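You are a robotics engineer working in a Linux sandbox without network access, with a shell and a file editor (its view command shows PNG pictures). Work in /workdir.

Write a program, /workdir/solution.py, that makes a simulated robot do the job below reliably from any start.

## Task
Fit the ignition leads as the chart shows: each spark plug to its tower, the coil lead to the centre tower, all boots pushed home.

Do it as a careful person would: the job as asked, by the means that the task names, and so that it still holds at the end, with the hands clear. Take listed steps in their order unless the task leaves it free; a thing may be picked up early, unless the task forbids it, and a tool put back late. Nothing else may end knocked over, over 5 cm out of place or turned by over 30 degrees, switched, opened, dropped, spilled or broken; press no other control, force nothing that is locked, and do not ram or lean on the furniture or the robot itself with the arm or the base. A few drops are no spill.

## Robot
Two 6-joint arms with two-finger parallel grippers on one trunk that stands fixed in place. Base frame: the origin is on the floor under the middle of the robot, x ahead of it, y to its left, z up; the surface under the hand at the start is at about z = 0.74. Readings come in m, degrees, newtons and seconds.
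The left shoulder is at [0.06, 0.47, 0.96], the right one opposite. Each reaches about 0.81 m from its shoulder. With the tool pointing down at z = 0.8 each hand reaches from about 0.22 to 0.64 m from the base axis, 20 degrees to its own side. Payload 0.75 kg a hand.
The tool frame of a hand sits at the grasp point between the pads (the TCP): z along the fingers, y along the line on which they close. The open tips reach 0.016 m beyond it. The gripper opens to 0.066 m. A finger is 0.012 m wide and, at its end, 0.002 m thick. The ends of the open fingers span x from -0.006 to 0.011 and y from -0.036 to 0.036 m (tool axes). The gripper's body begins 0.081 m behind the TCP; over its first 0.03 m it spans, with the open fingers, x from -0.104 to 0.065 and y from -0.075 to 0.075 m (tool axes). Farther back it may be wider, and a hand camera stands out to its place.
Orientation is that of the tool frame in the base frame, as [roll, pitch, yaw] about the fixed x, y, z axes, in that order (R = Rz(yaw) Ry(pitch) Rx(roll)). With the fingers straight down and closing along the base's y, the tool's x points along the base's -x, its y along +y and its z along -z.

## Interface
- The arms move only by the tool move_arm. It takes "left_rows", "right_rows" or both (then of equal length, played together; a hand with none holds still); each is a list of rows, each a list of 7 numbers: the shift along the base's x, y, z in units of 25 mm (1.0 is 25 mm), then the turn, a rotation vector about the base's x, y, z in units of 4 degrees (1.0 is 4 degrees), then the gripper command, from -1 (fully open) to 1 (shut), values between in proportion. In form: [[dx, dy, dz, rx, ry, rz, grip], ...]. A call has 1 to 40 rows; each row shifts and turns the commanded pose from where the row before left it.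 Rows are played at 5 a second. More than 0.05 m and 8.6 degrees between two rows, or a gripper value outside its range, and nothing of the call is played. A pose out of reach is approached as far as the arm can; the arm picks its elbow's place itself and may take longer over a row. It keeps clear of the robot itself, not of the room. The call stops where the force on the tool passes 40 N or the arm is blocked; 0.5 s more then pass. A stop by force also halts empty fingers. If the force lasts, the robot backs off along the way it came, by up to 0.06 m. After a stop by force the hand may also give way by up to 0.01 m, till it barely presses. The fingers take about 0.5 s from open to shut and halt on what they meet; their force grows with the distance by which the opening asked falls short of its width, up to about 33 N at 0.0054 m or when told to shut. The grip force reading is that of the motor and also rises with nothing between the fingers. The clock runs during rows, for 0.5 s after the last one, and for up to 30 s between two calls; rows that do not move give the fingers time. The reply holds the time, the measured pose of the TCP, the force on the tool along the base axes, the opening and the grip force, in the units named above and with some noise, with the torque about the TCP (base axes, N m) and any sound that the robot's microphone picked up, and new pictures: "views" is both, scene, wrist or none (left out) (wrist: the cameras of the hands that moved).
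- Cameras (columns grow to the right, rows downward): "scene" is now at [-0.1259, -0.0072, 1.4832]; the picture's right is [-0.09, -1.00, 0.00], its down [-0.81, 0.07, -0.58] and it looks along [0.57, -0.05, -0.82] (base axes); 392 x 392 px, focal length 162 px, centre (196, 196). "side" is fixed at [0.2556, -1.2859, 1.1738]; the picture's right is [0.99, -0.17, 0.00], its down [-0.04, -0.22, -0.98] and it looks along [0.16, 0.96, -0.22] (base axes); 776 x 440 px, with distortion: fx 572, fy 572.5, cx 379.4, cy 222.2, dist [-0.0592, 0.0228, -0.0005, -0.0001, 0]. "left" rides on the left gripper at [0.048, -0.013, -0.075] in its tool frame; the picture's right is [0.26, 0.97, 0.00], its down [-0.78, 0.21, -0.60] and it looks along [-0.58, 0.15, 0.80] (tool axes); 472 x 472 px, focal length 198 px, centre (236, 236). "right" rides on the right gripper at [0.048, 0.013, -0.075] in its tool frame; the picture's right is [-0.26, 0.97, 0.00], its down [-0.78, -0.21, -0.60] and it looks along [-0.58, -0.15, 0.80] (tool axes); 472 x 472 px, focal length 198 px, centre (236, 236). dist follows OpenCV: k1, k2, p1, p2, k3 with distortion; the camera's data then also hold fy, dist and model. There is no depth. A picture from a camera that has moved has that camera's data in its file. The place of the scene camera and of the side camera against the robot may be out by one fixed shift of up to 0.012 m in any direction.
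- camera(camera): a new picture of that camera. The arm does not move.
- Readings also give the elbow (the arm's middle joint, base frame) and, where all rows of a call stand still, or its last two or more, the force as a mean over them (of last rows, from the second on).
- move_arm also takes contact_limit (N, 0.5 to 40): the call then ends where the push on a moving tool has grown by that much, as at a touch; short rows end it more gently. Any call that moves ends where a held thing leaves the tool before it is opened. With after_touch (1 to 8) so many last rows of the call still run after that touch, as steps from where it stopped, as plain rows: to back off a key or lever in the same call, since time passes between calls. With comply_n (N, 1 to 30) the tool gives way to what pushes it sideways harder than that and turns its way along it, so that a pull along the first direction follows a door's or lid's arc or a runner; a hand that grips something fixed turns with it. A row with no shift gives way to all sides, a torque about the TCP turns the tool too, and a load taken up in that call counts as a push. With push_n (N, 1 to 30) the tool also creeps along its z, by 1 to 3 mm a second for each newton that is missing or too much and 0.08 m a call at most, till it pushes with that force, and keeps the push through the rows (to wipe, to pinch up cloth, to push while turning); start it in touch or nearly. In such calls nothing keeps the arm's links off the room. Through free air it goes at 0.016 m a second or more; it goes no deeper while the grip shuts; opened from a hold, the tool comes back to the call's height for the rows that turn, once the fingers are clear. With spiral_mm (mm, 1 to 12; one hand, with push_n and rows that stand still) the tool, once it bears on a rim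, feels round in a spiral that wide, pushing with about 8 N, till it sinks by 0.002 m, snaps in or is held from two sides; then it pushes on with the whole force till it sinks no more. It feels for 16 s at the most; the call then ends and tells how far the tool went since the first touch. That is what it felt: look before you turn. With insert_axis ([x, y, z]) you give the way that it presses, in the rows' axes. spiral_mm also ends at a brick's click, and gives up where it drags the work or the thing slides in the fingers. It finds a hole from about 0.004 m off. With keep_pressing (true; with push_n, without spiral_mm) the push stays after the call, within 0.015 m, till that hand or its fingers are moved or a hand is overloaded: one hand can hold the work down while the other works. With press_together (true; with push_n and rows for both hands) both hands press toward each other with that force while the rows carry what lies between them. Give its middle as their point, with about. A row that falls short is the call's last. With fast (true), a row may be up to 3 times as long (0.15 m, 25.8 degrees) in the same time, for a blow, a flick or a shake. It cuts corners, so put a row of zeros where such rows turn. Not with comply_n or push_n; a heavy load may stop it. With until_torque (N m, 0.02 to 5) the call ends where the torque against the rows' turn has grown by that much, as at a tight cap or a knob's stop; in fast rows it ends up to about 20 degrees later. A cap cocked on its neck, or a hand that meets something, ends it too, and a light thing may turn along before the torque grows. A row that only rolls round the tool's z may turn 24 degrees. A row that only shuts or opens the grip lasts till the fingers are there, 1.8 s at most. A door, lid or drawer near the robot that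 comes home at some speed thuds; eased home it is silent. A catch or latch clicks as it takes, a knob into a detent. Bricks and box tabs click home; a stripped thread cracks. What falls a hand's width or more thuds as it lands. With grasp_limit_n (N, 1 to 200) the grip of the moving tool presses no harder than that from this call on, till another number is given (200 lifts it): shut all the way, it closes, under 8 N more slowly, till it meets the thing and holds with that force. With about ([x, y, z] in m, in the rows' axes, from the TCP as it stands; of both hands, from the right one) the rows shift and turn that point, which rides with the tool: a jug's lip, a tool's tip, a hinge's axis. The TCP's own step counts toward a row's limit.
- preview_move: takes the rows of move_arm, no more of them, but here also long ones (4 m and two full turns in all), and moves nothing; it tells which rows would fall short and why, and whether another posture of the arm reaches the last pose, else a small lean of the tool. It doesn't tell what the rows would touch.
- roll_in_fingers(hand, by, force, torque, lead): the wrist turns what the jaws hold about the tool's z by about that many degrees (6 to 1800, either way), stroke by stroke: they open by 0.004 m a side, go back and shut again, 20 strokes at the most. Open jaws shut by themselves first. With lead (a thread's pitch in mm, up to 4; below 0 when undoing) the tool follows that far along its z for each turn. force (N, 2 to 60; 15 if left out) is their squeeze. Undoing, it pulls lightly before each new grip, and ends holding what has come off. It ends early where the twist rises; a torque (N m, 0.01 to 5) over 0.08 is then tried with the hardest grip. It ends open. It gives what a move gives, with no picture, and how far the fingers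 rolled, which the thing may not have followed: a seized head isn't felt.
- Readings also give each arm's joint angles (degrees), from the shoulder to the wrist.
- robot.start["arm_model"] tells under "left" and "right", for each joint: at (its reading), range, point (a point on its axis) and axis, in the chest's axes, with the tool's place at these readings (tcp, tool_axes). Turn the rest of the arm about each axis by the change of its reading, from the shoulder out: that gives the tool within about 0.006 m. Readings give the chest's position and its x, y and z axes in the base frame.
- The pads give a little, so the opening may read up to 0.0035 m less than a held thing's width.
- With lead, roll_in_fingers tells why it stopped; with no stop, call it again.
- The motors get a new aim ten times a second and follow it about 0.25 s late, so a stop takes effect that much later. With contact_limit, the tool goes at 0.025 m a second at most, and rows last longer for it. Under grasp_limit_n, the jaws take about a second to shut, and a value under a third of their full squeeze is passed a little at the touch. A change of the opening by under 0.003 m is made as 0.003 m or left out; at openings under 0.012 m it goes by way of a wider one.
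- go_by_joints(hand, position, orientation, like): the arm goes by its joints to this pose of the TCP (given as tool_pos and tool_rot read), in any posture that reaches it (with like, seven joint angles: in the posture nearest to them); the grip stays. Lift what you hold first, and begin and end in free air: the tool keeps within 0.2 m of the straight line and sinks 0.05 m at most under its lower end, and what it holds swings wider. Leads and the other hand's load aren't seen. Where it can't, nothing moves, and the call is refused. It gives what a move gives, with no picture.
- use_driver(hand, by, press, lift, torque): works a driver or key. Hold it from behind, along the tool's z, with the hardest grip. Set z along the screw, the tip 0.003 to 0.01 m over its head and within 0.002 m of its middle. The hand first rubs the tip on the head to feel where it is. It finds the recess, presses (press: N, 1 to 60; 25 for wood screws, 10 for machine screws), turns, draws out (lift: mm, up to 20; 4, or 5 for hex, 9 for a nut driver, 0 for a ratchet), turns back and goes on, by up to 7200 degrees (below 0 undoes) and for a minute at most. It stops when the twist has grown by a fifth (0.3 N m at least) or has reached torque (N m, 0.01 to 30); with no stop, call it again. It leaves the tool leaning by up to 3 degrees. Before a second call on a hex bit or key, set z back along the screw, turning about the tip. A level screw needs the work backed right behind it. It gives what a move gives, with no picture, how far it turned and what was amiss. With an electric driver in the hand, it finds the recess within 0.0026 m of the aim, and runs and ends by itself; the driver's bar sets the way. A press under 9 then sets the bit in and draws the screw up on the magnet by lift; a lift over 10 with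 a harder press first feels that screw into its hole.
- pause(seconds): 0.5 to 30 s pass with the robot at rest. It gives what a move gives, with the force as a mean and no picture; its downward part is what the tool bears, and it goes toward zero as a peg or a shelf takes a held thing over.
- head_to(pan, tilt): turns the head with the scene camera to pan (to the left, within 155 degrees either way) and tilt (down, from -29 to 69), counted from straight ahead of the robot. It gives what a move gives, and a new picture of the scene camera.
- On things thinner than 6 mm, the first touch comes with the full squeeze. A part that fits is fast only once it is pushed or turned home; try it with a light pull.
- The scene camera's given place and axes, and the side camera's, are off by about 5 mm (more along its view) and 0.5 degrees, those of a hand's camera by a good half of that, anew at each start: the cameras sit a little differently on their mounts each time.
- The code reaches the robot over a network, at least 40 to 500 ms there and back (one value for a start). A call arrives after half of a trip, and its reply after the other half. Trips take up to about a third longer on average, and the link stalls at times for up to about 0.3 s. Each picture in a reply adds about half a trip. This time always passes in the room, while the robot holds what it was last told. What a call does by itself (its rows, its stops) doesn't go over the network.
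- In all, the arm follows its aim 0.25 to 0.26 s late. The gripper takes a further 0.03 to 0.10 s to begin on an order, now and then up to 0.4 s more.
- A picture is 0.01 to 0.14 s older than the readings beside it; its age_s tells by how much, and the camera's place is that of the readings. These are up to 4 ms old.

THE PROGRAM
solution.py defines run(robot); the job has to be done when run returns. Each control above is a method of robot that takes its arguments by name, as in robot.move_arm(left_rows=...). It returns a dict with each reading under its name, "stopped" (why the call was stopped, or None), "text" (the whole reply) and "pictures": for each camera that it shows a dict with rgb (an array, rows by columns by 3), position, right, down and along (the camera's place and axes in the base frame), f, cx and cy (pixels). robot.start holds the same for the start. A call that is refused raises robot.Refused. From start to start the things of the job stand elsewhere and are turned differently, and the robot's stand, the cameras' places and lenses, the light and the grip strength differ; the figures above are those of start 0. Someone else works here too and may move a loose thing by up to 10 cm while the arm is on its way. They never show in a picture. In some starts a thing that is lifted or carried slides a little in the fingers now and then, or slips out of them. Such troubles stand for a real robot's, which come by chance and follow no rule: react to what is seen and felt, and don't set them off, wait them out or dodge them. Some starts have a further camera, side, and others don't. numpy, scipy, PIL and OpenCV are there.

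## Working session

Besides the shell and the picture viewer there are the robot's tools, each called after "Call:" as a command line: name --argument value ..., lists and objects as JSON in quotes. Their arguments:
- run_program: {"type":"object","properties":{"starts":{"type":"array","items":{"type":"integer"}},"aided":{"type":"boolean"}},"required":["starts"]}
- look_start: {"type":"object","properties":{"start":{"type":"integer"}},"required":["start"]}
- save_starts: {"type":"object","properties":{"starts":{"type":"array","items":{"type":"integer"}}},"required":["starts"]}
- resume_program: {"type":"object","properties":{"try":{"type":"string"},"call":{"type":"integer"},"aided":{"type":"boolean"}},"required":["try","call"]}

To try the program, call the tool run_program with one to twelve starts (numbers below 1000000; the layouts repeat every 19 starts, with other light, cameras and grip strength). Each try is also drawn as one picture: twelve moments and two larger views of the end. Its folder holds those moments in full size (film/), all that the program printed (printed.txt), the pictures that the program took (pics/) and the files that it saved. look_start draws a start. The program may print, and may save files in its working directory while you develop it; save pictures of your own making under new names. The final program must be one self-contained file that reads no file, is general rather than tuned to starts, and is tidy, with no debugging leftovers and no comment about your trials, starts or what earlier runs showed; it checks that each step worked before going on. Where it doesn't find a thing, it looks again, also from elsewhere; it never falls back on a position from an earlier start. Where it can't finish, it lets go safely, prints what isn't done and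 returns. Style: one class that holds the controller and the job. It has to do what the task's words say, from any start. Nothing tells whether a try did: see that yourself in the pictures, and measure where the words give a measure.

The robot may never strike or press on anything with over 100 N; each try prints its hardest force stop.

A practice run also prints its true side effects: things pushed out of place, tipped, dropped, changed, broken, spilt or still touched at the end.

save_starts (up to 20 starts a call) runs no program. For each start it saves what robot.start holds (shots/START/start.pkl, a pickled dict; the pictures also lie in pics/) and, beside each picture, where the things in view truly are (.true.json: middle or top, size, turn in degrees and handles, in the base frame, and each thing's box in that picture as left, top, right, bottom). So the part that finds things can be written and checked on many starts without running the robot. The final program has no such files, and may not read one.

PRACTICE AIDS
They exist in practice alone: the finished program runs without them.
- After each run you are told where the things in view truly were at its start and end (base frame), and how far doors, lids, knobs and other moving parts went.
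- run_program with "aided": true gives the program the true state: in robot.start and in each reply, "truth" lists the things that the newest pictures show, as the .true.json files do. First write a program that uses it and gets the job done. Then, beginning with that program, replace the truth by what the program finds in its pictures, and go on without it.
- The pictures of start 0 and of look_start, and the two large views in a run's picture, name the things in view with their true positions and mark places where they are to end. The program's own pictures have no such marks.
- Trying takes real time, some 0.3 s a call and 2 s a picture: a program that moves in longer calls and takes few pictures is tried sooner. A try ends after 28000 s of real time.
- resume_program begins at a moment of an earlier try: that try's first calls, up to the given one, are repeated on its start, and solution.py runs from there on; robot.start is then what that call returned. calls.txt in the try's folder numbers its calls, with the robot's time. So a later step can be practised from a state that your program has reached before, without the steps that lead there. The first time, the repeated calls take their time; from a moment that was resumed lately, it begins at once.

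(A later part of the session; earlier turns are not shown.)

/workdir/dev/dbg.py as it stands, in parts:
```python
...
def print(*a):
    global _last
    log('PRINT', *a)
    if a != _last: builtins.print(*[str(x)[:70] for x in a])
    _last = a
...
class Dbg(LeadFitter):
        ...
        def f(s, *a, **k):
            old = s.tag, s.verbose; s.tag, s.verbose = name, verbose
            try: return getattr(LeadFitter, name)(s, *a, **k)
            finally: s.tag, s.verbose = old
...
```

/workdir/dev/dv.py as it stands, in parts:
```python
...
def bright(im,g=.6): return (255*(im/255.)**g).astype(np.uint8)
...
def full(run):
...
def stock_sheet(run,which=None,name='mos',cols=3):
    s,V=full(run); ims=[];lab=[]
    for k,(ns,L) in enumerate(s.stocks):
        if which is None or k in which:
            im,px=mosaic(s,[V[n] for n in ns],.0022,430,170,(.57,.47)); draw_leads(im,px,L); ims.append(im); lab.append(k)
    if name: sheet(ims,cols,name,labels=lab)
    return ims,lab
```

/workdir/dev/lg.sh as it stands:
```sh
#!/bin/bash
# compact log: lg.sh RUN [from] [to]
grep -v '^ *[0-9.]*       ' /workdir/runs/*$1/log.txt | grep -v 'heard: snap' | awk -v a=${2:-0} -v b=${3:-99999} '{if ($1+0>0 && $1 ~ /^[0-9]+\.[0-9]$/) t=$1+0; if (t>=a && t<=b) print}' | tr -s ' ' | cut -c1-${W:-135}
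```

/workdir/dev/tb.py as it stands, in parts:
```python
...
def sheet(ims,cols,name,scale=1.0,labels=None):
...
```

Call:
run_program --starts '[66,68,38,39,42,43,45,46,50,56]'

```text
start 66: the program ran to its end; ended at 1041 s after 690 calls; force stops 0; side effects: none; picture: runs/020_start66/film.png
truly, at the start (base frame, m): plug lead middle [0.316, 0.123, 0.745]; plug boot middle [0.308, 0.393, 0.749], turned 1.0 degrees; tower boot middle [0.322, -0.139, 0.75], turned -179.0 degrees; plug lead middle [0.352, -0.01, 0.745]; plug boot middle [0.343, 0.26, 0.749], turned 2.0 degrees; tower boot middle [0.361, -0.272, 0.75], turned -178.0 degrees; plug lead middle [0.364, 0.098, 0.745]; plug boot middle [0.353, 0.368, 0.749], turned 2.0 degrees; tower boot middle [0.374, -0.164, 0.75], turned -178.0 degrees; plug lead middle [0.468, -0.055, 0.745]; plug boot middle [0.458, 0.215, 0.749], turned 2.0 degrees; tower boot middle [0.479, -0.317, 0.75], turned -178.0 degrees; coil lead middle [0.447, -0.403, 0.753]; tower boot middle [0.375, -0.357, 0.75], turned 90.0 degrees
truly, at the end (base frame, m): plug lead middle [0.373, -0.16, 0.912]; plug boot middle [0.457, -0.06, 0.817], turned 119.0 degrees; tower boot middle [0.518, -0.243, 0.882], turned -75.0 degrees; plug lead middle [0.369, -0.096, 0.89]; plug boot middle [0.457, 0.03, 0.817], turned -136.0 degrees; tower boot middle [0.517, -0.197, 0.882], turned -164.0 degrees; plug lead middle [0.374, -0.061, 0.859]; plug boot middle [0.457, 0.12, 0.817], turned -135.0 degrees; tower boot middle [0.484, -0.243, 0.849], turned -152.0 degrees; plug lead middle [0.395, 0.003, 0.849]; plug boot middle [0.457, 0.21, 0.817], turned -133.0 degrees; tower boot middle [0.484, -0.196, 0.849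], turned -171.0 degrees; coil lead middle [0.448, -0.292, 0.837]; tower boot middle [0.501, -0.22, 0.866], turned 148.0 degrees
Setback: stopped in row 2 (left hand): the held thing left the tool; t
Setback: stopped in row 4 (left hand): the held thing left the tool; t
All leads are fitted and home.

start 68: the program ran to its end; ended at 1762 s after 874 calls; force stops 0; side effects: none; picture: runs/020_start68/film.png
truly, at the start (base frame, m): plug lead middle [0.314, 0.155, 0.745]; plug boot middle [0.324, 0.425, 0.749], turned -2.0 degrees; tower boot middle [0.305, -0.107, 0.75], turned 178.0 degrees; plug lead middle [0.338, -0.029, 0.746]; plug boot middle [0.389, 0.236, 0.755], turned -17.0 degrees; tower boot middle [0.315, -0.289, 0.75], turned 176.0 degrees; plug lead middle [0.42, 0.154, 0.745]; plug boot middle [0.371, 0.42, 0.749], turned 10.0 degrees; tower boot middle [0.468, -0.103, 0.75], turned -170.0 degrees; plug lead middle [0.381, 0.07, 0.745]; plug boot middle [0.283, 0.32, 0.75], turned 26.0 degrees; tower boot middle [0.454, -0.181, 0.75], turned -165.0 degrees; coil lead middle [0.449, -0.411, 0.753]; tower boot middle [0.366, -0.375, 0.75], turned 91.0 degrees
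truly, at the end (base frame, m): plug lead middle [0.261, 0.257, 0.65]; plug boot middle [0.46, 0.273, 0.752], turned -78.0 degrees; tower boot middle [0.186, 0.253, 0.42], turned -95.0 degrees; plug lead middle [0.394, 0.004, 0.853]; plug boot middle [0.457, 0.21, 0.817], turned -139.0 degrees; tower boot middle [0.484, -0.196, 0.85], turned -131.0 degrees; plug lead middle [0.37, -0.086, 0.876]; plug boot middle [0.457, 0.03, 0.817], turned 141.0 degrees; tower boot middle [0.517, -0.197, 0.882], turned -132.0 degrees; plug lead middle [0.372, -0.066, 0.863]; plug boot middle [0.457, 0.12, 0.817], turned -136.0 degrees; tower boot middle [0.484, -0.243, 0.85], turned -166.0 degrees; coil lead middle [0.448, -0.291, 0.834]; tower boot middle [0.501, -0.22, 0.866], turned 149.0 degrees
Setback: stopped in row 3 (right hand): the arm was blocked; the comma
Setback: the two boots are not of one lead
Setback: a red boot is no longer where it was seen
Setback: the left hand has no good hold
Setback: nothing that is seen can be taken for the lead of plug 4
Not fitted: the lead of plug 4.

start 38: the program ran to its end; ended at 977 s after 626 calls; force stops 0; side effects: none; picture: runs/020_start38/film.png
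truly, at the start (base frame, m): plug lead middle [0.322, 0.073, 0.745]; plug boot middle [0.337, 0.343, 0.749], turned -3.0 degrees; tower boot middle [0.308, -0.189, 0.75], turned 177.0 degrees; plug lead middle [0.446, -0.101, 0.745]; plug boot middle [0.454, 0.169, 0.749], turned -2.0 degrees; tower boot middle [0.438, -0.362, 0.75], turned 178.0 degrees; plug lead middle [0.478, 0.061, 0.745]; plug boot middle [0.48, 0.331, 0.749], turned 0.0 degrees; tower boot middle [0.476, -0.201, 0.75], turned 179.0 degrees; plug lead middle [0.402, 0.092, 0.745]; plug boot middle [0.387, 0.362, 0.749], turned 3.0 degrees; tower boot middle [0.416, -0.169, 0.75], turned -177.0 degrees; coil lead middle [0.444, -0.413, 0.753]; tower boot middle [0.352, -0.38, 0.75], turned 88.0 degrees
truly, at the end (base frame, m): plug lead middle [0.369, -0.16, 0.908]; plug boot middle [0.457, -0.06, 0.817], turned -108.0 degrees; tower boot middle [0.518, -0.243, 0.882], turned -151.0 degrees; plug lead middle [0.378, -0.065, 0.862]; plug boot middle [0.457, 0.12, 0.817], turned 100.0 degrees; tower boot middle [0.484, -0.243, 0.849], turned -115.0 degrees; plug lead middle [0.403, 0.0, 0.845]; plug boot middle [0.457, 0.21, 0.817], turned -157.0 degrees; tower boot middle [0.484, -0.196, 0.849], turned -129.0 degrees; plug lead middle [0.369, -0.096, 0.889]; plug boot middle [0.457, 0.03, 0.817], turned -136.0 degrees; tower boot middle [0.517, -0.197, 0.882], turned -157.0 degrees; coil lead middle [0.448, -0.298, 0.84]; tower boot middle [0.501, -0.221, 0.866], turned 151.0 degrees
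All leads are fitted and home.

start 39: the program ran to its end; ended at 801 s after 605 calls; force stops 0; side effects: none; picture: runs/020_start39/film.png
truly, at the start (base frame, m): plug lead middle [0.321, 0.064, 0.745]; plug boot middle [0.333, 0.334, 0.749], turned -3.0 degrees; tower boot middle [0.308, -0.197, 0.75], turned 177.0 degrees; plug lead middle [0.339, -0.025, 0.745]; plug boot middle [0.357, 0.244, 0.749], turned -4.0 degrees; tower boot middle [0.321, -0.286, 0.75], turned 176.0 degrees; plug lead middle [0.388, 0.074, 0.745]; plug boot middle [0.397, 0.344, 0.749], turned -2.0 degrees; tower boot middle [0.378, -0.187, 0.75], turned 178.0 degrees; plug lead middle [0.468, -0.026, 0.745]; plug boot middle [0.457, 0.244, 0.749], turned 2.0 degrees; tower boot middle [0.479, -0.288, 0.75], turned -178.0 degrees; coil lead middle [0.417, -0.394, 0.753]; tower boot middle [0.314, -0.348, 0.75], turned 88.0 degrees
truly, at the end (base frame, m): plug lead middle [0.368, -0.156, 0.908]; plug boot middle [0.457, -0.06, 0.817], turned -109.0 degrees; tower boot middle [0.517, -0.243, 0.882], turned 162.0 degrees; plug lead middle [0.37, -0.096, 0.894]; plug boot middle [0.457, 0.03, 0.817], turned -119.0 degrees; tower boot middle [0.518, -0.197, 0.882], turned -156.0 degrees; plug lead middle [0.375, -0.064, 0.865]; plug boot middle [0.457, 0.12, 0.817], turned -137.0 degrees; tower boot middle [0.484, -0.243, 0.849], turned -150.0 degrees; plug lead middle [0.395, 0.002, 0.847]; plug boot middle [0.457, 0.21, 0.817], turned -134.0 degrees; tower boot middle [0.484, -0.196, 0.849], turned -170.0 degrees; coil lead middle [0.447, -0.296, 0.837]; tower boot middle [0.501, -0.22, 0.866], turned 151.0 degrees
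All leads are fitted and home.

start 42: the program ran to its end; ended at 788 s after 602 calls; force stops 0; side effects: none; picture: runs/020_start42/film.png
truly, at the start (base frame, m): plug lead middle [0.408, 0.13, 0.747]; plug boot middle [0.357, 0.395, 0.749], turned 9.0 degrees; tower boot middle [0.456, -0.127, 0.751], turned -178.0 degrees; plug lead middle [0.354, -0.013, 0.745]; plug boot middle [0.354, 0.257, 0.749], turned 0.0 degrees; tower boot middle [0.354, -0.275, 0.75], turned 180.0 degrees; plug lead middle [0.399, 0.095, 0.75]; plug boot middle [0.435, 0.362, 0.749], turned 172.0 degrees; tower boot middle [0.39, -0.167, 0.75], turned 180.0 degrees; plug lead middle [0.428, 0.005, 0.745]; plug boot middle [0.45, 0.273, 0.749], turned -3.0 degrees; tower boot middle [0.4, -0.255, 0.75], turned 178.0 degrees; coil lead middle [0.44, -0.405, 0.753]; tower boot middle [0.354, -0.363, 0.75], turned 89.0 degrees
truly, at the end (base frame, m): plug lead middle [0.384, -0.064, 0.859]; plug boot middle [0.457, 0.12, 0.817], turned -135.0 degrees; tower boot middle [0.484, -0.243, 0.849], turned -167.0 degrees; plug lead middle [0.369, -0.159, 0.908]; plug boot middle [0.457, -0.06, 0.817], turned -103.0 degrees; tower boot middle [0.518, -0.243, 0.882], turned -156.0 degrees; plug lead middle [0.416, 0.004, 0.84]; plug boot middle [0.457, 0.21, 0.817], turned 99.0 degrees; tower boot middle [0.484, -0.196, 0.849], turned -74.0 degrees; plug lead middle [0.371, -0.098, 0.89]; plug boot middle [0.457, 0.03, 0.817], turned -129.0 degrees; tower boot middle [0.517, -0.197, 0.882], turned -161.0 degrees; coil lead middle [0.448, -0.296, 0.84]; tower boot middle [0.501, -0.221, 0.866], turned 152.0 degrees
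All leads are fitted and home.

start 43: the program ran to its end; ended at 953 s after 624 calls; force stops 0; side effects: none; picture: runs/020_start43/film.png
truly, at the start (base frame, m): plug lead middle [0.318, 0.085, 0.745]; plug boot middle [0.326, 0.355, 0.749], turned -2.0 degrees; tower boot middle [0.31, -0.177, 0.75], turned 178.0 degrees; plug lead middle [0.355, -0.017, 0.745]; plug boot middle [0.358, 0.253, 0.749], turned -1.0 degrees; tower boot middle [0.351, -0.279, 0.75], turned 179.0 degrees; plug lead middle [0.434, 0.059, 0.747]; plug boot middle [0.448, 0.322, 0.749], turned 7.0 degrees; tower boot middle [0.339, -0.179, 0.751], turned 153.0 degrees; plug lead middle [0.456, -0.034, 0.745]; plug boot middle [0.42, 0.234, 0.75], turned -162.0 degrees; tower boot middle [0.473, -0.295, 0.751], turned 17.0 degrees; coil lead middle [0.423, -0.4, 0.753]; tower boot middle [0.32, -0.364, 0.75], turned 96.0 degrees
truly, at the end (base frame, m): plug lead middle [0.37, -0.161, 0.91]; plug boot middle [0.457, -0.06, 0.817], turned -107.0 degrees; tower boot middle [0.518, -0.243, 0.882], turned -148.0 degrees; plug lead middle [0.369, -0.097, 0.891]; plug boot middle [0.457, 0.03, 0.817], turned -120.0 degrees; tower boot middle [0.517, -0.197, 0.882], turned -177.0 degrees; plug lead middle [0.401, 0.005, 0.844]; plug boot middle [0.457, 0.21, 0.817], turned -129.0 degrees; tower boot middle [0.484, -0.196, 0.849], turned 165.0 degrees; plug lead middle [0.377, -0.063, 0.866]; plug boot middle [0.457, 0.12, 0.817], turned 100.0 degrees; tower boot middle [0.484, -0.243, 0.849], turned -62.0 degrees; coil lead middle [0.447, -0.296, 0.836]; tower boot middle [0.501, -0.221, 0.866], turned 152.0 degrees
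Setback: something bars the way of the right hand
All leads are fitted and home.

start 45: the program ran to its end; ended at 693 s after 567 calls; force stops 0; side effects: none; picture: runs/020_start45/film.png
truly, at the start (base frame, m): plug lead middle [0.323, 0.09, 0.745]; plug boot middle [0.331, 0.36, 0.749], turned -2.0 degrees; tower boot middle [0.316, -0.172, 0.75], turned 178.0 degrees; plug lead middle [0.347, -0.022, 0.745]; plug boot middle [0.352, 0.248, 0.749], turned -1.0 degrees; tower boot middle [0.341, -0.284, 0.75], turned 179.0 degrees; plug lead middle [0.382, 0.065, 0.745]; plug boot middle [0.379, 0.335, 0.749], turned 1.0 degrees; tower boot middle [0.384, -0.197, 0.75], turned -179.0 degrees; plug lead middle [0.414, -0.058, 0.745]; plug boot middle [0.412, 0.212, 0.749], turned 0.0 degrees; tower boot middle [0.416, -0.32, 0.75], turned -180.0 degrees; coil lead middle [0.445, -0.413, 0.754]; tower boot middle [0.355, -0.376, 0.75], turned 85.0 degrees
truly, at the end (base frame, m): plug lead middle [0.37, -0.161, 0.91]; plug boot middle [0.457, -0.06, 0.817], turned -109.0 degrees; tower boot middle [0.518, -0.243, 0.882], turned -156.0 degrees; plug lead middle [0.369, -0.096, 0.892]; plug boot middle [0.457, 0.03, 0.817], turned -124.0 degrees; tower boot middle [0.517, -0.197, 0.882], turned -176.0 degrees; plug lead middle [0.375, -0.065, 0.864]; plug boot middle [0.457, 0.12, 0.817], turned -136.0 degrees; tower boot middle [0.484, -0.243, 0.849], turned -148.0 degrees; plug lead middle [0.399, 0.001, 0.844]; plug boot middle [0.457, 0.21, 0.817], turned -135.0 degrees; tower boot middle [0.484, -0.196, 0.849], turned -149.0 degrees; coil lead middle [0.447, -0.297, 0.837]; tower boot middle [0.501, -0.221, 0.866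], turned 153.0 degrees
All leads are fitted and home.

start 46: the program ran to its end; ended at 995 s after 590 calls; force stops 0; side effects: none; picture: runs/020_start46/film.png
truly, at the start (base frame, m): plug lead middle [0.316, 0.043, 0.745]; plug boot middle [0.314, 0.313, 0.749], turned 0.0 degrees; tower boot middle [0.317, -0.219, 0.75], turned -180.0 degrees; plug lead middle [0.466, 0.069, 0.745]; plug boot middle [0.485, 0.339, 0.749], turned -4.0 degrees; tower boot middle [0.447, -0.192, 0.75], turned 176.0 degrees; plug lead middle [0.387, 0.069, 0.745]; plug boot middle [0.381, 0.339, 0.749], turned 1.0 degrees; tower boot middle [0.392, -0.193, 0.75], turned -179.0 degrees; plug lead middle [0.424, -0.034, 0.745]; plug boot middle [0.419, 0.236, 0.749], turned 1.0 degrees; tower boot middle [0.429, -0.296, 0.75], turned -179.0 degrees; coil lead middle [0.431, -0.397, 0.753]; tower boot middle [0.344, -0.349, 0.75], turned 89.0 degrees
truly, at the end (base frame, m): plug lead middle [0.371, -0.159, 0.913]; plug boot middle [0.457, -0.06, 0.817], turned -106.0 degrees; tower boot middle [0.518, -0.243, 0.882], turned -151.0 degrees; plug lead middle [0.393, 0.004, 0.848]; plug boot middle [0.457, 0.21, 0.817], turned -134.0 degrees; tower boot middle [0.484, -0.196, 0.849], turned 150.0 degrees; plug lead middle [0.371, -0.096, 0.895]; plug boot middle [0.457, 0.03, 0.817], turned -129.0 degrees; tower boot middle [0.518, -0.197, 0.882], turned -150.0 degrees; plug lead middle [0.374, -0.061, 0.865]; plug boot middle [0.457, 0.12, 0.817], turned -135.0 degrees; tower boot middle [0.484, -0.243, 0.849], turned 139.0 degrees; coil lead middle [0.447, -0.294, 0.835]; tower boot middle [0.501, -0.221, 0.866], turned 152.0 degrees
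All leads are fitted and home.

start 50: the program ran to its end; ended at 899 s after 607 calls; force stops 0; side effects: none; picture: runs/020_start50/film.png
truly, at the start (base frame, m): plug lead middle [0.308, 0.056, 0.745]; plug boot middle [0.309, 0.326, 0.749], turned 0.0 degrees; tower boot middle [0.306, -0.206, 0.75], turned 180.0 degrees; plug lead middle [0.332, -0.026, 0.745]; plug boot middle [0.348, 0.243, 0.749], turned -3.0 degrees; tower boot middle [0.316, -0.288, 0.75], turned 177.0 degrees; plug lead middle [0.466, 0.078, 0.745]; plug boot middle [0.492, 0.347, 0.749], turned -7.0 degrees; tower boot middle [0.44, -0.183, 0.75], turned 174.0 degrees; plug lead middle [0.403, 0.035, 0.745]; plug boot middle [0.418, 0.304, 0.749], turned -3.0 degrees; tower boot middle [0.389, -0.227, 0.75], turned 177.0 degrees; coil lead middle [0.42, -0.392, 0.753]; tower boot middle [0.32, -0.348, 0.75], turned 95.0 degrees
truly, at the end (base frame, m): plug lead middle [0.369, -0.159, 0.908]; plug boot middle [0.457, -0.06, 0.817], turned -109.0 degrees; tower boot middle [0.517, -0.244, 0.882], turned 161.0 degrees; plug lead middle [0.369, -0.097, 0.892]; plug boot middle [0.457, 0.03, 0.817], turned -129.0 degrees; tower boot middle [0.517, -0.197, 0.882], turned -162.0 degrees; plug lead middle [0.401, -0.001, 0.845]; plug boot middle [0.457, 0.21, 0.817], turned -139.0 degrees; tower boot middle [0.484, -0.196, 0.849], turned -129.0 degrees; plug lead middle [0.374, -0.063, 0.863]; plug boot middle [0.457, 0.12, 0.817], turned -135.0 degrees; tower boot middle [0.484, -0.243, 0.849], turned -178.0 degrees; coil lead middle [0.447, -0.294, 0.835]; tower boot middle [0.501, -0.22, 0.866], turned 151.0 degrees
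All leads are fitted and home.

start 56: the program ran to its end; ended at 1055 s after 698 calls; force stops 1, the hardest at 42 N; side effects: none; picture: runs/020_start56/film.png
truly, at the start (base frame, m): plug lead middle [0.322, 0.052, 0.745]; plug boot middle [0.322, 0.322, 0.749], turned 0.0 degrees; tower boot middle [0.322, -0.21, 0.75], turned 180.0 degrees; plug lead middle [0.36, -0.034, 0.745]; plug boot middle [0.358, 0.236, 0.749], turned 0.0 degrees; tower boot middle [0.362, -0.296, 0.75], turned -180.0 degrees; plug lead middle [0.425, 0.099, 0.745]; plug boot middle [0.403, 0.369, 0.749], turned 5.0 degrees; tower boot middle [0.446, -0.162, 0.75], turned -175.0 degrees; plug lead middle [0.469, -0.018, 0.745]; plug boot middle [0.442, 0.251, 0.749], turned 6.0 degrees; tower boot middle [0.495, -0.279, 0.75], turned -174.0 degrees; coil lead middle [0.429, -0.41, 0.753]; tower boot middle [0.322, -0.384, 0.75], turned 94.0 degrees
truly, at the end (base frame, m): plug lead middle [0.369, -0.159, 0.908]; plug boot middle [0.457, -0.06, 0.817], turned -109.0 degrees; tower boot middle [0.518, -0.243, 0.882], turned -157.0 degrees; plug lead middle [0.369, -0.097, 0.89]; plug boot middle [0.457, 0.03, 0.817], turned -135.0 degrees; tower boot middle [0.517, -0.197, 0.883], turned 176.0 degrees; plug lead middle [0.374, -0.063, 0.862]; plug boot middle [0.457, 0.12, 0.817], turned -135.0 degrees; tower boot middle [0.484, -0.243, 0.849], turned 137.0 degrees; plug lead middle [0.43, 0.011, 0.833]; plug boot middle [0.457, 0.21, 0.817], turned -137.0 degrees; tower boot middle [0.484, -0.196, 0.85], turned 149.0 degrees; coil lead middle [0.447, -0.296, 0.837]; tower boot middle [0.501, -0.22, 0.866], turned 151.0 degrees
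Setback: something bars the way of the right hand
All leads are fitted and home.
```

```bash
cd /workdir; grep -h maxrss runs/020*/log.txt | tr '\n' ' '; echo; W=112 dev/lg.sh 020_start68 | grep -v 'SIGHT\|PUSH\|PRESS\|held' | head -90
```

```text
maxrss 354 maxrss 340 maxrss 332 maxrss 332 maxrss 329 maxrss 331 maxrss 337 maxrss 336 maxrss 335 maxrss 345 
 85.5 STOCK 0 cpu 11s views 30 - 41
 85.5 plan b[387 245 752]h72e-1s0.91 0.4
 85.5 plan r[313 -294 750]h-93e0s0.95 0.3
 85.5 FIT the lead of plug 1
 85.5 PICK left b[387 245 752]h72e-1s0.91 cost 0.4 slant 55 head 72 roll -8 front 0.370
 85.5 PICK right r[313 -294 750]h-93e0s0.95 cost 0.3 slant 50 head -93 roll 0 front 0.316
 135.3 TUG 455 -> 488 [ 2. -7. -4.] [ 5. 8. -3.]
 246.1 STOCK 1 cpu 11s views 63 - 74
 246.1 plan b[365 430 745]h101e-0s0.95 1.4
 246.1 plan r[466 -107 750]h-79e-0s0.95 None
 246.1 spot [359 -109 750] 1.1+2.0 5s
 246.1 DRAG? 7.0 8.3 c[452 -33 746]h-79e3s0.00 3s
 246.1 PICK right c[452 -33 746]h-79e3s0.00 cost 7.0 slant 85 head 102 roll -16 front 0.294
 324.9 STOCK 2 cpu 10s views 77 - 88
 324.9 plan b[367 431 745]h99e0s0.93 1.4
 324.9 plan r[360 -112 749]h-92e-1s0.96 2.1
 324.9 FIT the lead of plug 2
 324.9 PICK left b[367 431 745]h99e0s0.93 cost 1.4 slant 60 head 99 roll 0 front 0.295
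 324.9 PICK right r[360 -112 749]h-92e-1s0.96 cost 2.1 slant 60 head -92 roll 0 front 0.295
 374.9 TUG 458 -> 490 [ 5. -5. -2.] [ 6. 12. -3.]
 379.2 [reply] stopped in row 3 (right hand): the arm was blocked; the commanded pose is now the measured one ['
PRINT Setback: stopped in row 3 (right hand): the arm was blocked; the commanded pose is now the measured one
 419.6 STOCK 3 cpu 10s views 93 - 104
 419.6 plan b[371 427 745]h76e0s0.91 1.5
 419.6 plan r[368 -111 749]h-80e-1s0.95 1.8
 419.6 FIT the lead of plug 2
 419.6 PICK left b[371 427 745]h76e0s0.91 cost 1.5 slant 70 head 76 roll 0 front 0.291
 419.6 PICK right r[368 -111 749]h-80e-1s0.95 cost 1.8 slant 55 head -80 roll 0 front 0.291
 465.1 TUG 457 -> 489 [ 1. -5. 2.] [ 5. 13. -3.]
 469.4 [reply] stopped in row 3 (right hand): the arm was blocked; the commanded pose is now the measured one ['
PRINT Setback: stopped in row 3 (right hand): the arm was blocked; the commanded pose is now the measured one
 510.2 STOCK 4 cpu 12s views 109 - 120
 510.2 plan b[320 434 746]h89e1s0.94 1.4
 510.2 plan r[370 -101 750]h-67e-1s0.95 1.6
 510.2 FIT the lead of plug 2
 510.2 PICK left b[320 434 746]h89e1s0.94 cost 1.4 slant 60 head 89 roll 0 front 0.292
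 510.2 PICK right r[370 -101 750]h-67e-1s0.95 cost 1.6 slant 55 head -67 roll 0 front 0.292
 563.5 TUG 456 -> 520 [-0. -2. -4.] [ 4. 8. -4.]
PRINT Setback: the two boots are not of one lead
 600.1 STOCK 5 cpu 11s views 125 - 136
 600.1 plan b[279 330 747]h114e-2s0.93 0.7
 600.1 plan r[452 -185 751]h-79e9s0.89 3.1
 600.1 FIT the lead of plug 2
 600.1 PICK left b[279 330 747]h114e-2s0.93 cost 0.7 slant 60 head 114 roll 0 front 0.292
 600.1 PICK right r[452 -185 751]h-79e9s0.89 cost 3.1 slant 57 head -66 roll 6 front 0.294
 649.4 TUG 465 -> 486 [ 4. -6. -3.] [ 4. 8. -3.]
 769.0 STOCK 6 cpu 12s views 160 - 171
 769.0 plan b[338 245 754]h95e-20s0.91 0.2
 769.0 plan r[375 -124 756]h62e-76s0.60 None
 769.0 spot [310 -292 750] 0.6+0.3 11s
 769.0 DRAG? 2.0 3.4 r[375 -124 756]h62e-76s0.60 3s
 769.0 PICK right r[375 -124 756]h62e-76s0.60 cost 2.0 slant 35 head 62 roll 0 front 0.253
PRINT Setback: a red boot is no longer where it was seen
 831.9 STOCK 7 cpu 11s views 174 - 185
 831.9 plan b[325 228 756]h105e-28s0.81 0.1
 831.9 plan r[384 -211 756]h-49e-67s0.60 2.0
 831.9 FIT the lead of plug 3
 831.9 PICK left b[325 228 756]h105e-28s0.81 cost 0.1 slant 60 head 105 roll 0 front 0.268
 831.9 PICK right r[384 -211 756]h-49e-67s0.60 cost 2.0 slant 59 head -60 roll 17 front 0.268
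PRINT Setback: the left hand has no good hold
 920.0 STOCK 8 cpu 11s views 190 - 201
 920.0 plan b[324 224 749]h96e-6s0.92 1.5
 920.0 plan r[413 -276 756]h-58e-30s0.75 1.0
 920.0 FIT the lead of plug 3
 920.0 PICK left b[324 224 749]h96e-6s0.92 cost 1.5 slant 55 head 96 roll 0 front 0.256
 920.0 PICK right r[413 -276 756]h-58e-30s0.75 cost 1.0 slant 65 head -66 roll 14 front 0.256
 968.0 TUG 448 -> 493 [ 4. -10. -4.] [0. 4. 1.]
1094.0 STOCK 9 cpu 8s views 228 - 239
1094.0 plan r[359 -373 750]h-179e0s0.97 0.7
1094.0 FIT the coil lead
1094.0 PICK right r[359 -373 750]h-179e0s0.97 cost 0.7 slant 60 head -179 roll 0 front 0.395
1205.0 STOCK 10 cpu 8s views 255 - 266
1205.0 plan b[463 276 749]h3e-6s0.65 2.7
1205.0 plan r[182 283 412]h100e-73GUESS None
1205.0 spot [300 -267 750] 1.2+0.6 7s
1205.0 DRAG? None 0s
PRINT Setback: nothing that is seen can be taken for the lead of plug 4
1245.0 STOCK 11 cpu 15s views 267 - 278
1245.0 plan b[463 276 749]h3e-8s0.76 2.6
1245.0 plan r[180 253 412]h177e-83s0.64 None
1245.0 spot [299 -232 750] 0.7+0.7 7s
1245.0 DRAG? None 5s
PRINT Setback: nothing that is seen can be taken for the lead of plug 4
1297.0 STOCK 12 cpu 15s views 279 - 290
1297.0 plan b[463 276 749]h4e-6s0.77 1.9
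1297.0 plan r[180 253 412]h177e-84s0.62 None
1297.0 spot [299 -232 750] 0.7+0.4 5s
1297.0 DRAG? None 5s
PRINT Setback: nothing that is seen can be taken for the lead of plug 4
1347.1 STOCK 13 cpu 14s views 291 - 302
```

```bash
cd /workdir && awk '$1>370 && $1<395' runs/020_start68/log.txt | tr -s ' ' | cut -c1-260 | head -24; grep -h -c 'was blocked' runs/0{18,19,20}*/log.txt | tr '\n' ' '; cat > dev/t.py <<'EOF'
import sys; sys.path.insert(0,'/workdir/dev')
from dv import *
stock_sheet('020_start68',[2,3,4,5,6,7,8,9,10],'a')
EOF
python3 dev/t.py
```

```text
 370.8 lift_plug_lead l at [370 416 792] err [0.0 -1.8 0.8] [-0.3 0. 0.1] F [ 5. -2. -3.] op 0.0168
 370.8 lift_plug_lead r at [361 -96 786] err [-1.3 2.2 -3.2] [0. 0.2 0.3] F [ 6. 10. -3.] op 0.0123
 371.8 lift_plug_lead l at [370 418 792] err [0.5 -2.2 1.0] [-0.1 0.1 -0.4] F [ 4. -4. -4.] op 0.0168
 371.8 lift_plug_lead r at [361 -99 786] err [-1.1 2.3 -2.8] [0.1 0.1 0.4] F [ 6. 9. -3.] op 0.0123
 372.9 lift_plug_lead l at [371 420 791] err [0.9 -2.1 0.2] [-0.2 -0.1 -0.2] F [ 5. -4. -3.] op 0.0168
 372.9 lift_plug_lead r at [360 -100 787] err [-1.9 3.2 -2.4] [0.1 0.1 0.5] F [ 6. 11. -3.] op 0.0123
 373.9 lift_plug_lead l at [370 422 791] err [0.3 -3.1 0.6] [-0.2 -0.1 -0.2] F [ 3. -3. -4.] op 0.0168
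 373.9 lift_plug_lead r at [360 -102 787] err [-2.0 4.2 -1.7] [0.3 0.1 0.5] F [ 6. 10. -3.] op 0.0123
 374.9 lift_plug_lead l at [371 423 792] err [1.1 -4.6 0.9] [-0.4 -0.1 -0.2] F [ 5. -5. -2.] op 0.0168
 374.9 lift_plug_lead r at [359 -103 788] err [-2.9 5.0 -0.6] [0.5 0. 0.7] F [ 6. 12. -3.] op 0.0123
 374.9 TUG 458 -> 490 [ 5. -5. -2.] [ 6. 12. -3.]
 376.3 lift_plug_lead l at [331 411 804] err [1.5 0.0 1.9] [-0.2 0.2 0.2] F [ 5. -1. -3.] op 0.0168
 376.3 lift_plug_lead r at [329 -91 800] err [-0.4 -0.3 -1.4] [-0.1 0.3 0.2] F [ 2. 4. -3.] op 0.0123
 377.7 lift_plug_lead l at [330 409 883] err [0.0 -2.1 0.3] [-0.2 -0.2 -0.3] F [-1. 1. -4.] op 0.0168
 377.7 lift_plug_lead r at [331 -91 867] err [1.3 0.2 -14.9] [-1.4 1.5 0.6] F [ 3. -2. -14.] op 0.0123
 379.2 [reply] stopped in row 3 (right hand): the arm was blocked; the commanded pose is now the measured one ['stopped in row 3 (right hand): the arm was blocked; the commanded pose is now the measured one']
 380.6 put_down l at [328 414 883] err [-1.6 2.7 0.4] [-0. -0.2 -0.3] F [ 4. -4. -2.] op 0.0168
 380.6 put_down r at [330 -90 876] err [-0.3 0.9 -5.7] [-0.6 0.3 -0.3] F [ 0. 0. -3.] op 0.0123
 382.4 put_down l at [327 413 802] err [-2.4 2.2 -0.7] [ 0.5 0.2 -0.1] F [1. 0. 2.] op 0.0168
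 382.4 put_down r at [329 -92 804] err [-1.3 -0.8 2.4] [ 0.6 -0.1 0.1] F [2. 1. 1.] op 0.0123
 383.9 put_down l at [367 406 787] err [-0.0 -0.6 -2.3] [ 0.1 0.2 -0.2] F [-4. 2. 2.] op 0.0168
 383.9 put_down r at [362 -87 790] err [1.2 -1.2 0.8] [ 0. 0.1 -0.1] F [ -6. -11. 1.] op 0.0123
 385.7 put_down l at [368 407 765] err [0.4 1.0 0.6] [-0.2 0. 0.5] F [-4. 2. 3.] op 0.0168
 387.6 put_down r at [363 -86 766] err [0.7 0.6 1.8] [ 0.2 -0.2 -0.1] F [-3. -5. 2.] op 0.0123
0 0 0 0 0 0 0 0 0 0 0 0 0 0 0 0 0 0 0 0 0 0 0 0 0 0 0 0 0 4 
```

View /workdir/v/a.png

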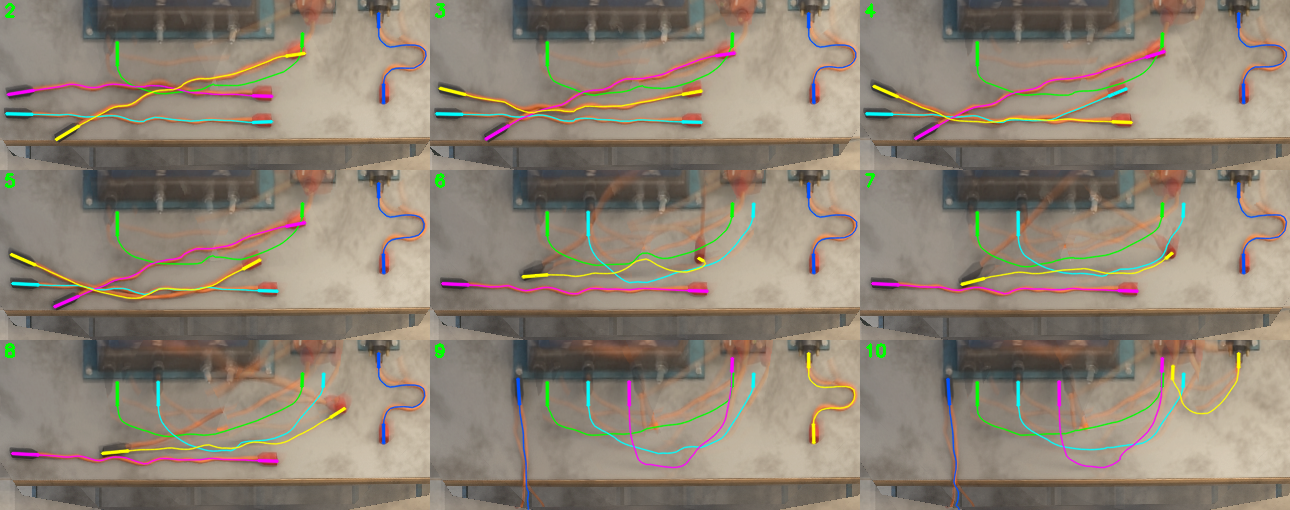

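```bash
cd /workdir && awk '$1>920 && $1<1000' runs/020_start68/log.txt | grep 'held\|SIGHT\|lift_plug' | tr -s ' ' | cut -c1-120 | sed -n '1,4p;21,30p'; cat > dev/t.py <<'EOF'
import sys; sys.path.insert(0,'/workdir/dev')
from dv import *
s,V=full('020_start68')
W=[v for v in list.__iter__(V) if 925<v.t<1060 and v.hand=='left' and v.tag!='take_stock']
print([(v.n,v.t,v.tag) for v in W])
F=[f for f in s.data['films'] if 960<f[0]<1060]
ims=[cv2.resize(bright(v.rgb),(380,380),interpolation=cv2.INTER_AREA) for v in W[:3]]+[cv2.resize(f[2][110:300,100:290],(380,380),interpolation=cv2.INTER_CUBIC) for f in F]
sheet(ims,3,'a')
EOF
python3 dev/t.py
```

```text
 959.0 held left [3.7 0.0 7.0] slant 55 0.0174
 959.0 held right [3.2 0.0 8.7] slant 65 0.0132
 961.7 lift_plug_lead l at [326 204 786] err [0.7 2.1 -3.2] [0.6 0.1 0.8] F [-1. 1. -4.] op 0.0174
 961.7 lift_plug_lead r at [407 -280 793] err [0.7 0.3 -1.2] [ 0.3 0.2 -0.4] F [ 4. 3. -4.] op 0.0132
 973.6 lift_plug_lead l at [303 252 988] err [0.3 -3.0 0.8] [-0.1 -0.1 -0.1] F [ 1. -1. -4.] op 0.0174
 973.6 lift_plug_lead r at [304 -247 988] err [1.7 2.6 -0.9] [-0.1 0.2 -0. ] F [ 0. -0. -4.] op 0.0126
 980.2 SIGHT l [4.5 4.3] slant 54 moved [-2.2 -1.3] f0.54 
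[(202, 942.6, 'pick'), (204, 960.0, 'picked'), (206, 980.2, 'sightW'), (207, 996.3, 'sight'), (208, 1000.6, 'sight'), (209, 1002.9, 'sight'), (210, 1005.2, 'sight'), (211, 1007.4, 'sight'), (212, 1019.1, 'pushed'), (213, 1027.4, 'sightW'), (215, 1041.2, 'sight'), (217, 1044.6, 'sight'), (219, 1048.1, 'sight'), (221, 1050.5, 'sight'), (223, 1052.9, 'sight'), (225, 1055.4, 'sight')]
```

View /workdir/v/a.png

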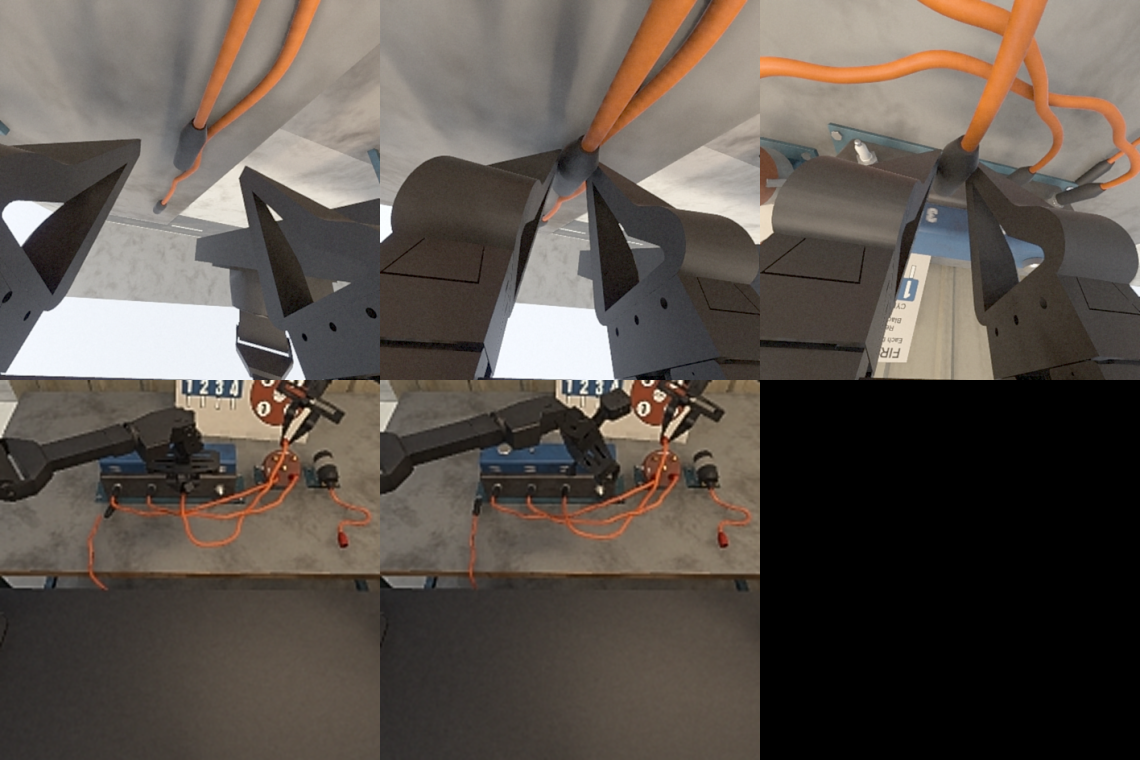

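```bash
cd /workdir && for r in 56 43; do W=125 dev/lg.sh 020_start$r | grep -B4 -A6 'bars the way' | grep -v 'held\|SIGHT\|PUSH'; echo; done; grep -B3 -A2 'passed its limit' runs/020_start56/log.txt | tr -s ' ' | cut -c1-120; echo; W=100 dev/lg.sh 020_start66 | grep -A9 'left the tool' | grep -v 'SIGHT\|PUSH\|reply' | head -24
```

```text
 145.8 spot [383 -222 750] 1.1+1.0 2s
 145.8 DRAG? 2.1 2.1 r[490 -213 747]h-61e-12s0.96 5s
 145.8 PICK right r[490 -213 747]h-61e-12s0.96 cost 2.1 slant 40 head -42 roll 4 front 0.455
 181.9 [reply] stopped in row 3 (right hand): the force on the tool passed its limit at 42 N (the readings are from after the
PRINT Setback: something bars the way of the right hand
 207.5 STOCK 2 cpu 10s views 58 - 69
 207.5 plan b[374 317 748]h92e-1s0.91 0.3
 207.5 plan r[488 -214 749]h-75e-1s0.96 5.9
 207.5 spot [383 -222 750] 2.9+1.0 2s
 207.5 DRAG? 2.2 2.2 r[488 -214 749]h-75e-1s0.96 4s
 207.5 PICK right r[488 -214 749]h-75e-1s0.96 cost 2.2 slant 64 head -35 roll 1 front 0.461
--
 417.3 FIT the lead of plug 2
 417.3 PICK left b[401 375 748]h95e0s0.95 cost 0.3 slant 60 head 95 roll 0 front 0.288
 417.3 PICK right r[442 -169 747]h-70e-13s0.96 cost 2.1 slant 50 head -70 roll 0 front 0.288
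 452.8 [reply] stopped in row 2 (right hand): the force on the tool changed by as much as was asked; the commanded pose now l
PRINT Setback: something bars the way of the right hand
 479.8 STOCK 5 cpu 10s views 120 - 131
 479.8 plan b[401 376 749]h94e-1s0.96 0.3
 479.8 plan r[440 -169 749]h-87e1s0.95 2.3
 479.8 FIT the lead of plug 2
 479.8 PICK left b[401 376 749]h94e-1s0.96 cost 0.3 slant 70 head 94 roll 0 front 0.286
 479.8 PICK right r[440 -169 749]h-87e1s0.95 cost 2.3 slant 75 head -87 roll 0 front 0.286

 311.7 plan r[469 -205 752]h-69e-2s0.96 2.1
 311.7 FIT the lead of plug 2
 311.7 PICK left b[379 330 751]h92e2s0.95 cost 0.3 slant 70 head 92 roll 0 front 0.292
 311.7 PICK right r[469 -205 752]h-69e-2s0.96 cost 2.1 slant 51 head -57 roll 0 front 0.292
PRINT Setback: something bars the way of the right hand
 375.3 STOCK 3 cpu 11s views 96 - 107
 375.3 plan b[362 328 750]h101e0s0.89 0.5
 375.3 plan r[443 -210 752]h-84e2s0.95 2.1
 375.3 FIT the lead of plug 2
 375.3 PICK left b[362 328 750]h101e0s0.89 cost 0.5 slant 65 head 101 roll 0 front 0.291
 375.3 PICK right r[443 -210 752]h-84e2s0.95 cost 2.1 slant 51 head -72 roll -0 front 0.291

 177.8 pick r at [468 -181 773] err [-1.9 3.6 1.5] [ 0.2 -0.3 0.3] F [-12. -6. 8.] op 0.04
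 178.7 pick r at [468 -181 772] err [-2.4 3.9 1.2] [ 0.4 -0.1 0.1] F [-14. -4. 8.] op 0.04
 180.1 pick r at [470 -181 771] err [-5.2 10.1 6.2] [ 0.5 -1.1 0.5] F [-17. 5. 16.] op 0.04
 181.9 [reply] stopped in row 3 (right hand): the force on the tool passed its limit at 42 N (the readings are from afte
PRINT Setback: something bars the way of the right hand
 207.5 STOCK 2 cpu 10s views 58 - 69

PRINT Setback: stopped in row 2 (left hand): the held thing left the tool; the commanded pose is now
 230.8 STOCK 2 cpu 10s views 60 - 71
 230.8 plan b[472 213 750]h72e-2s0.55 6.2
 230.8 plan r[315 -307 750]h-98e0s0.95 1.1
 230.8 spot [377 224 750] 0.8+0.3 0s
 230.8 DRAG? 5.7 5.7 c[387 -11 750]h63e2s0.00 5s
 230.8 FIT the lead of plug 1
 230.8 PICK left b[472 213 750]h72e-2s0.55 cost 6.2 slant 59 head 61 roll -16 front 0.441
 230.8 PICK right r[315 -307 750]h-98e0s0.95 cost 1.1 slant 50 head -98 roll 0 front 0.322
 272.7 held left [2.6 0.0 14.2] slant 59 0.0188
--
PRINT Setback: stopped in row 4 (left hand): the held thing left the tool; the commanded pose is now
 627.6 STOCK 5 cpu 11s views 143 - 154
 627.6 plan b[271 271 750]h94e0s0.92 0.2
 627.6 plan r[356 -267 750]h-83e-1s0.93 1.5
 627.6 FIT the lead of plug 3
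 627.6 PICK left b[271 271 750]h94e0s0.92 cost 0.2 slant 55 head 94 roll 0 front 0.257
 627.6 PICK right r[356 -267 750]h-83e-1s0.93 cost 1.5 slant 55 head -83 roll 0 front 0.257
 666.6 held left [4.7 0.0 9.0] slant 54 0.0171
 666.6 held right [2.1 -0.0 8.1] slant 55 0.013
 674.4 TUG 456 -> 494 [ 3. -11. -3.] [ 2. 10. -0.]
```

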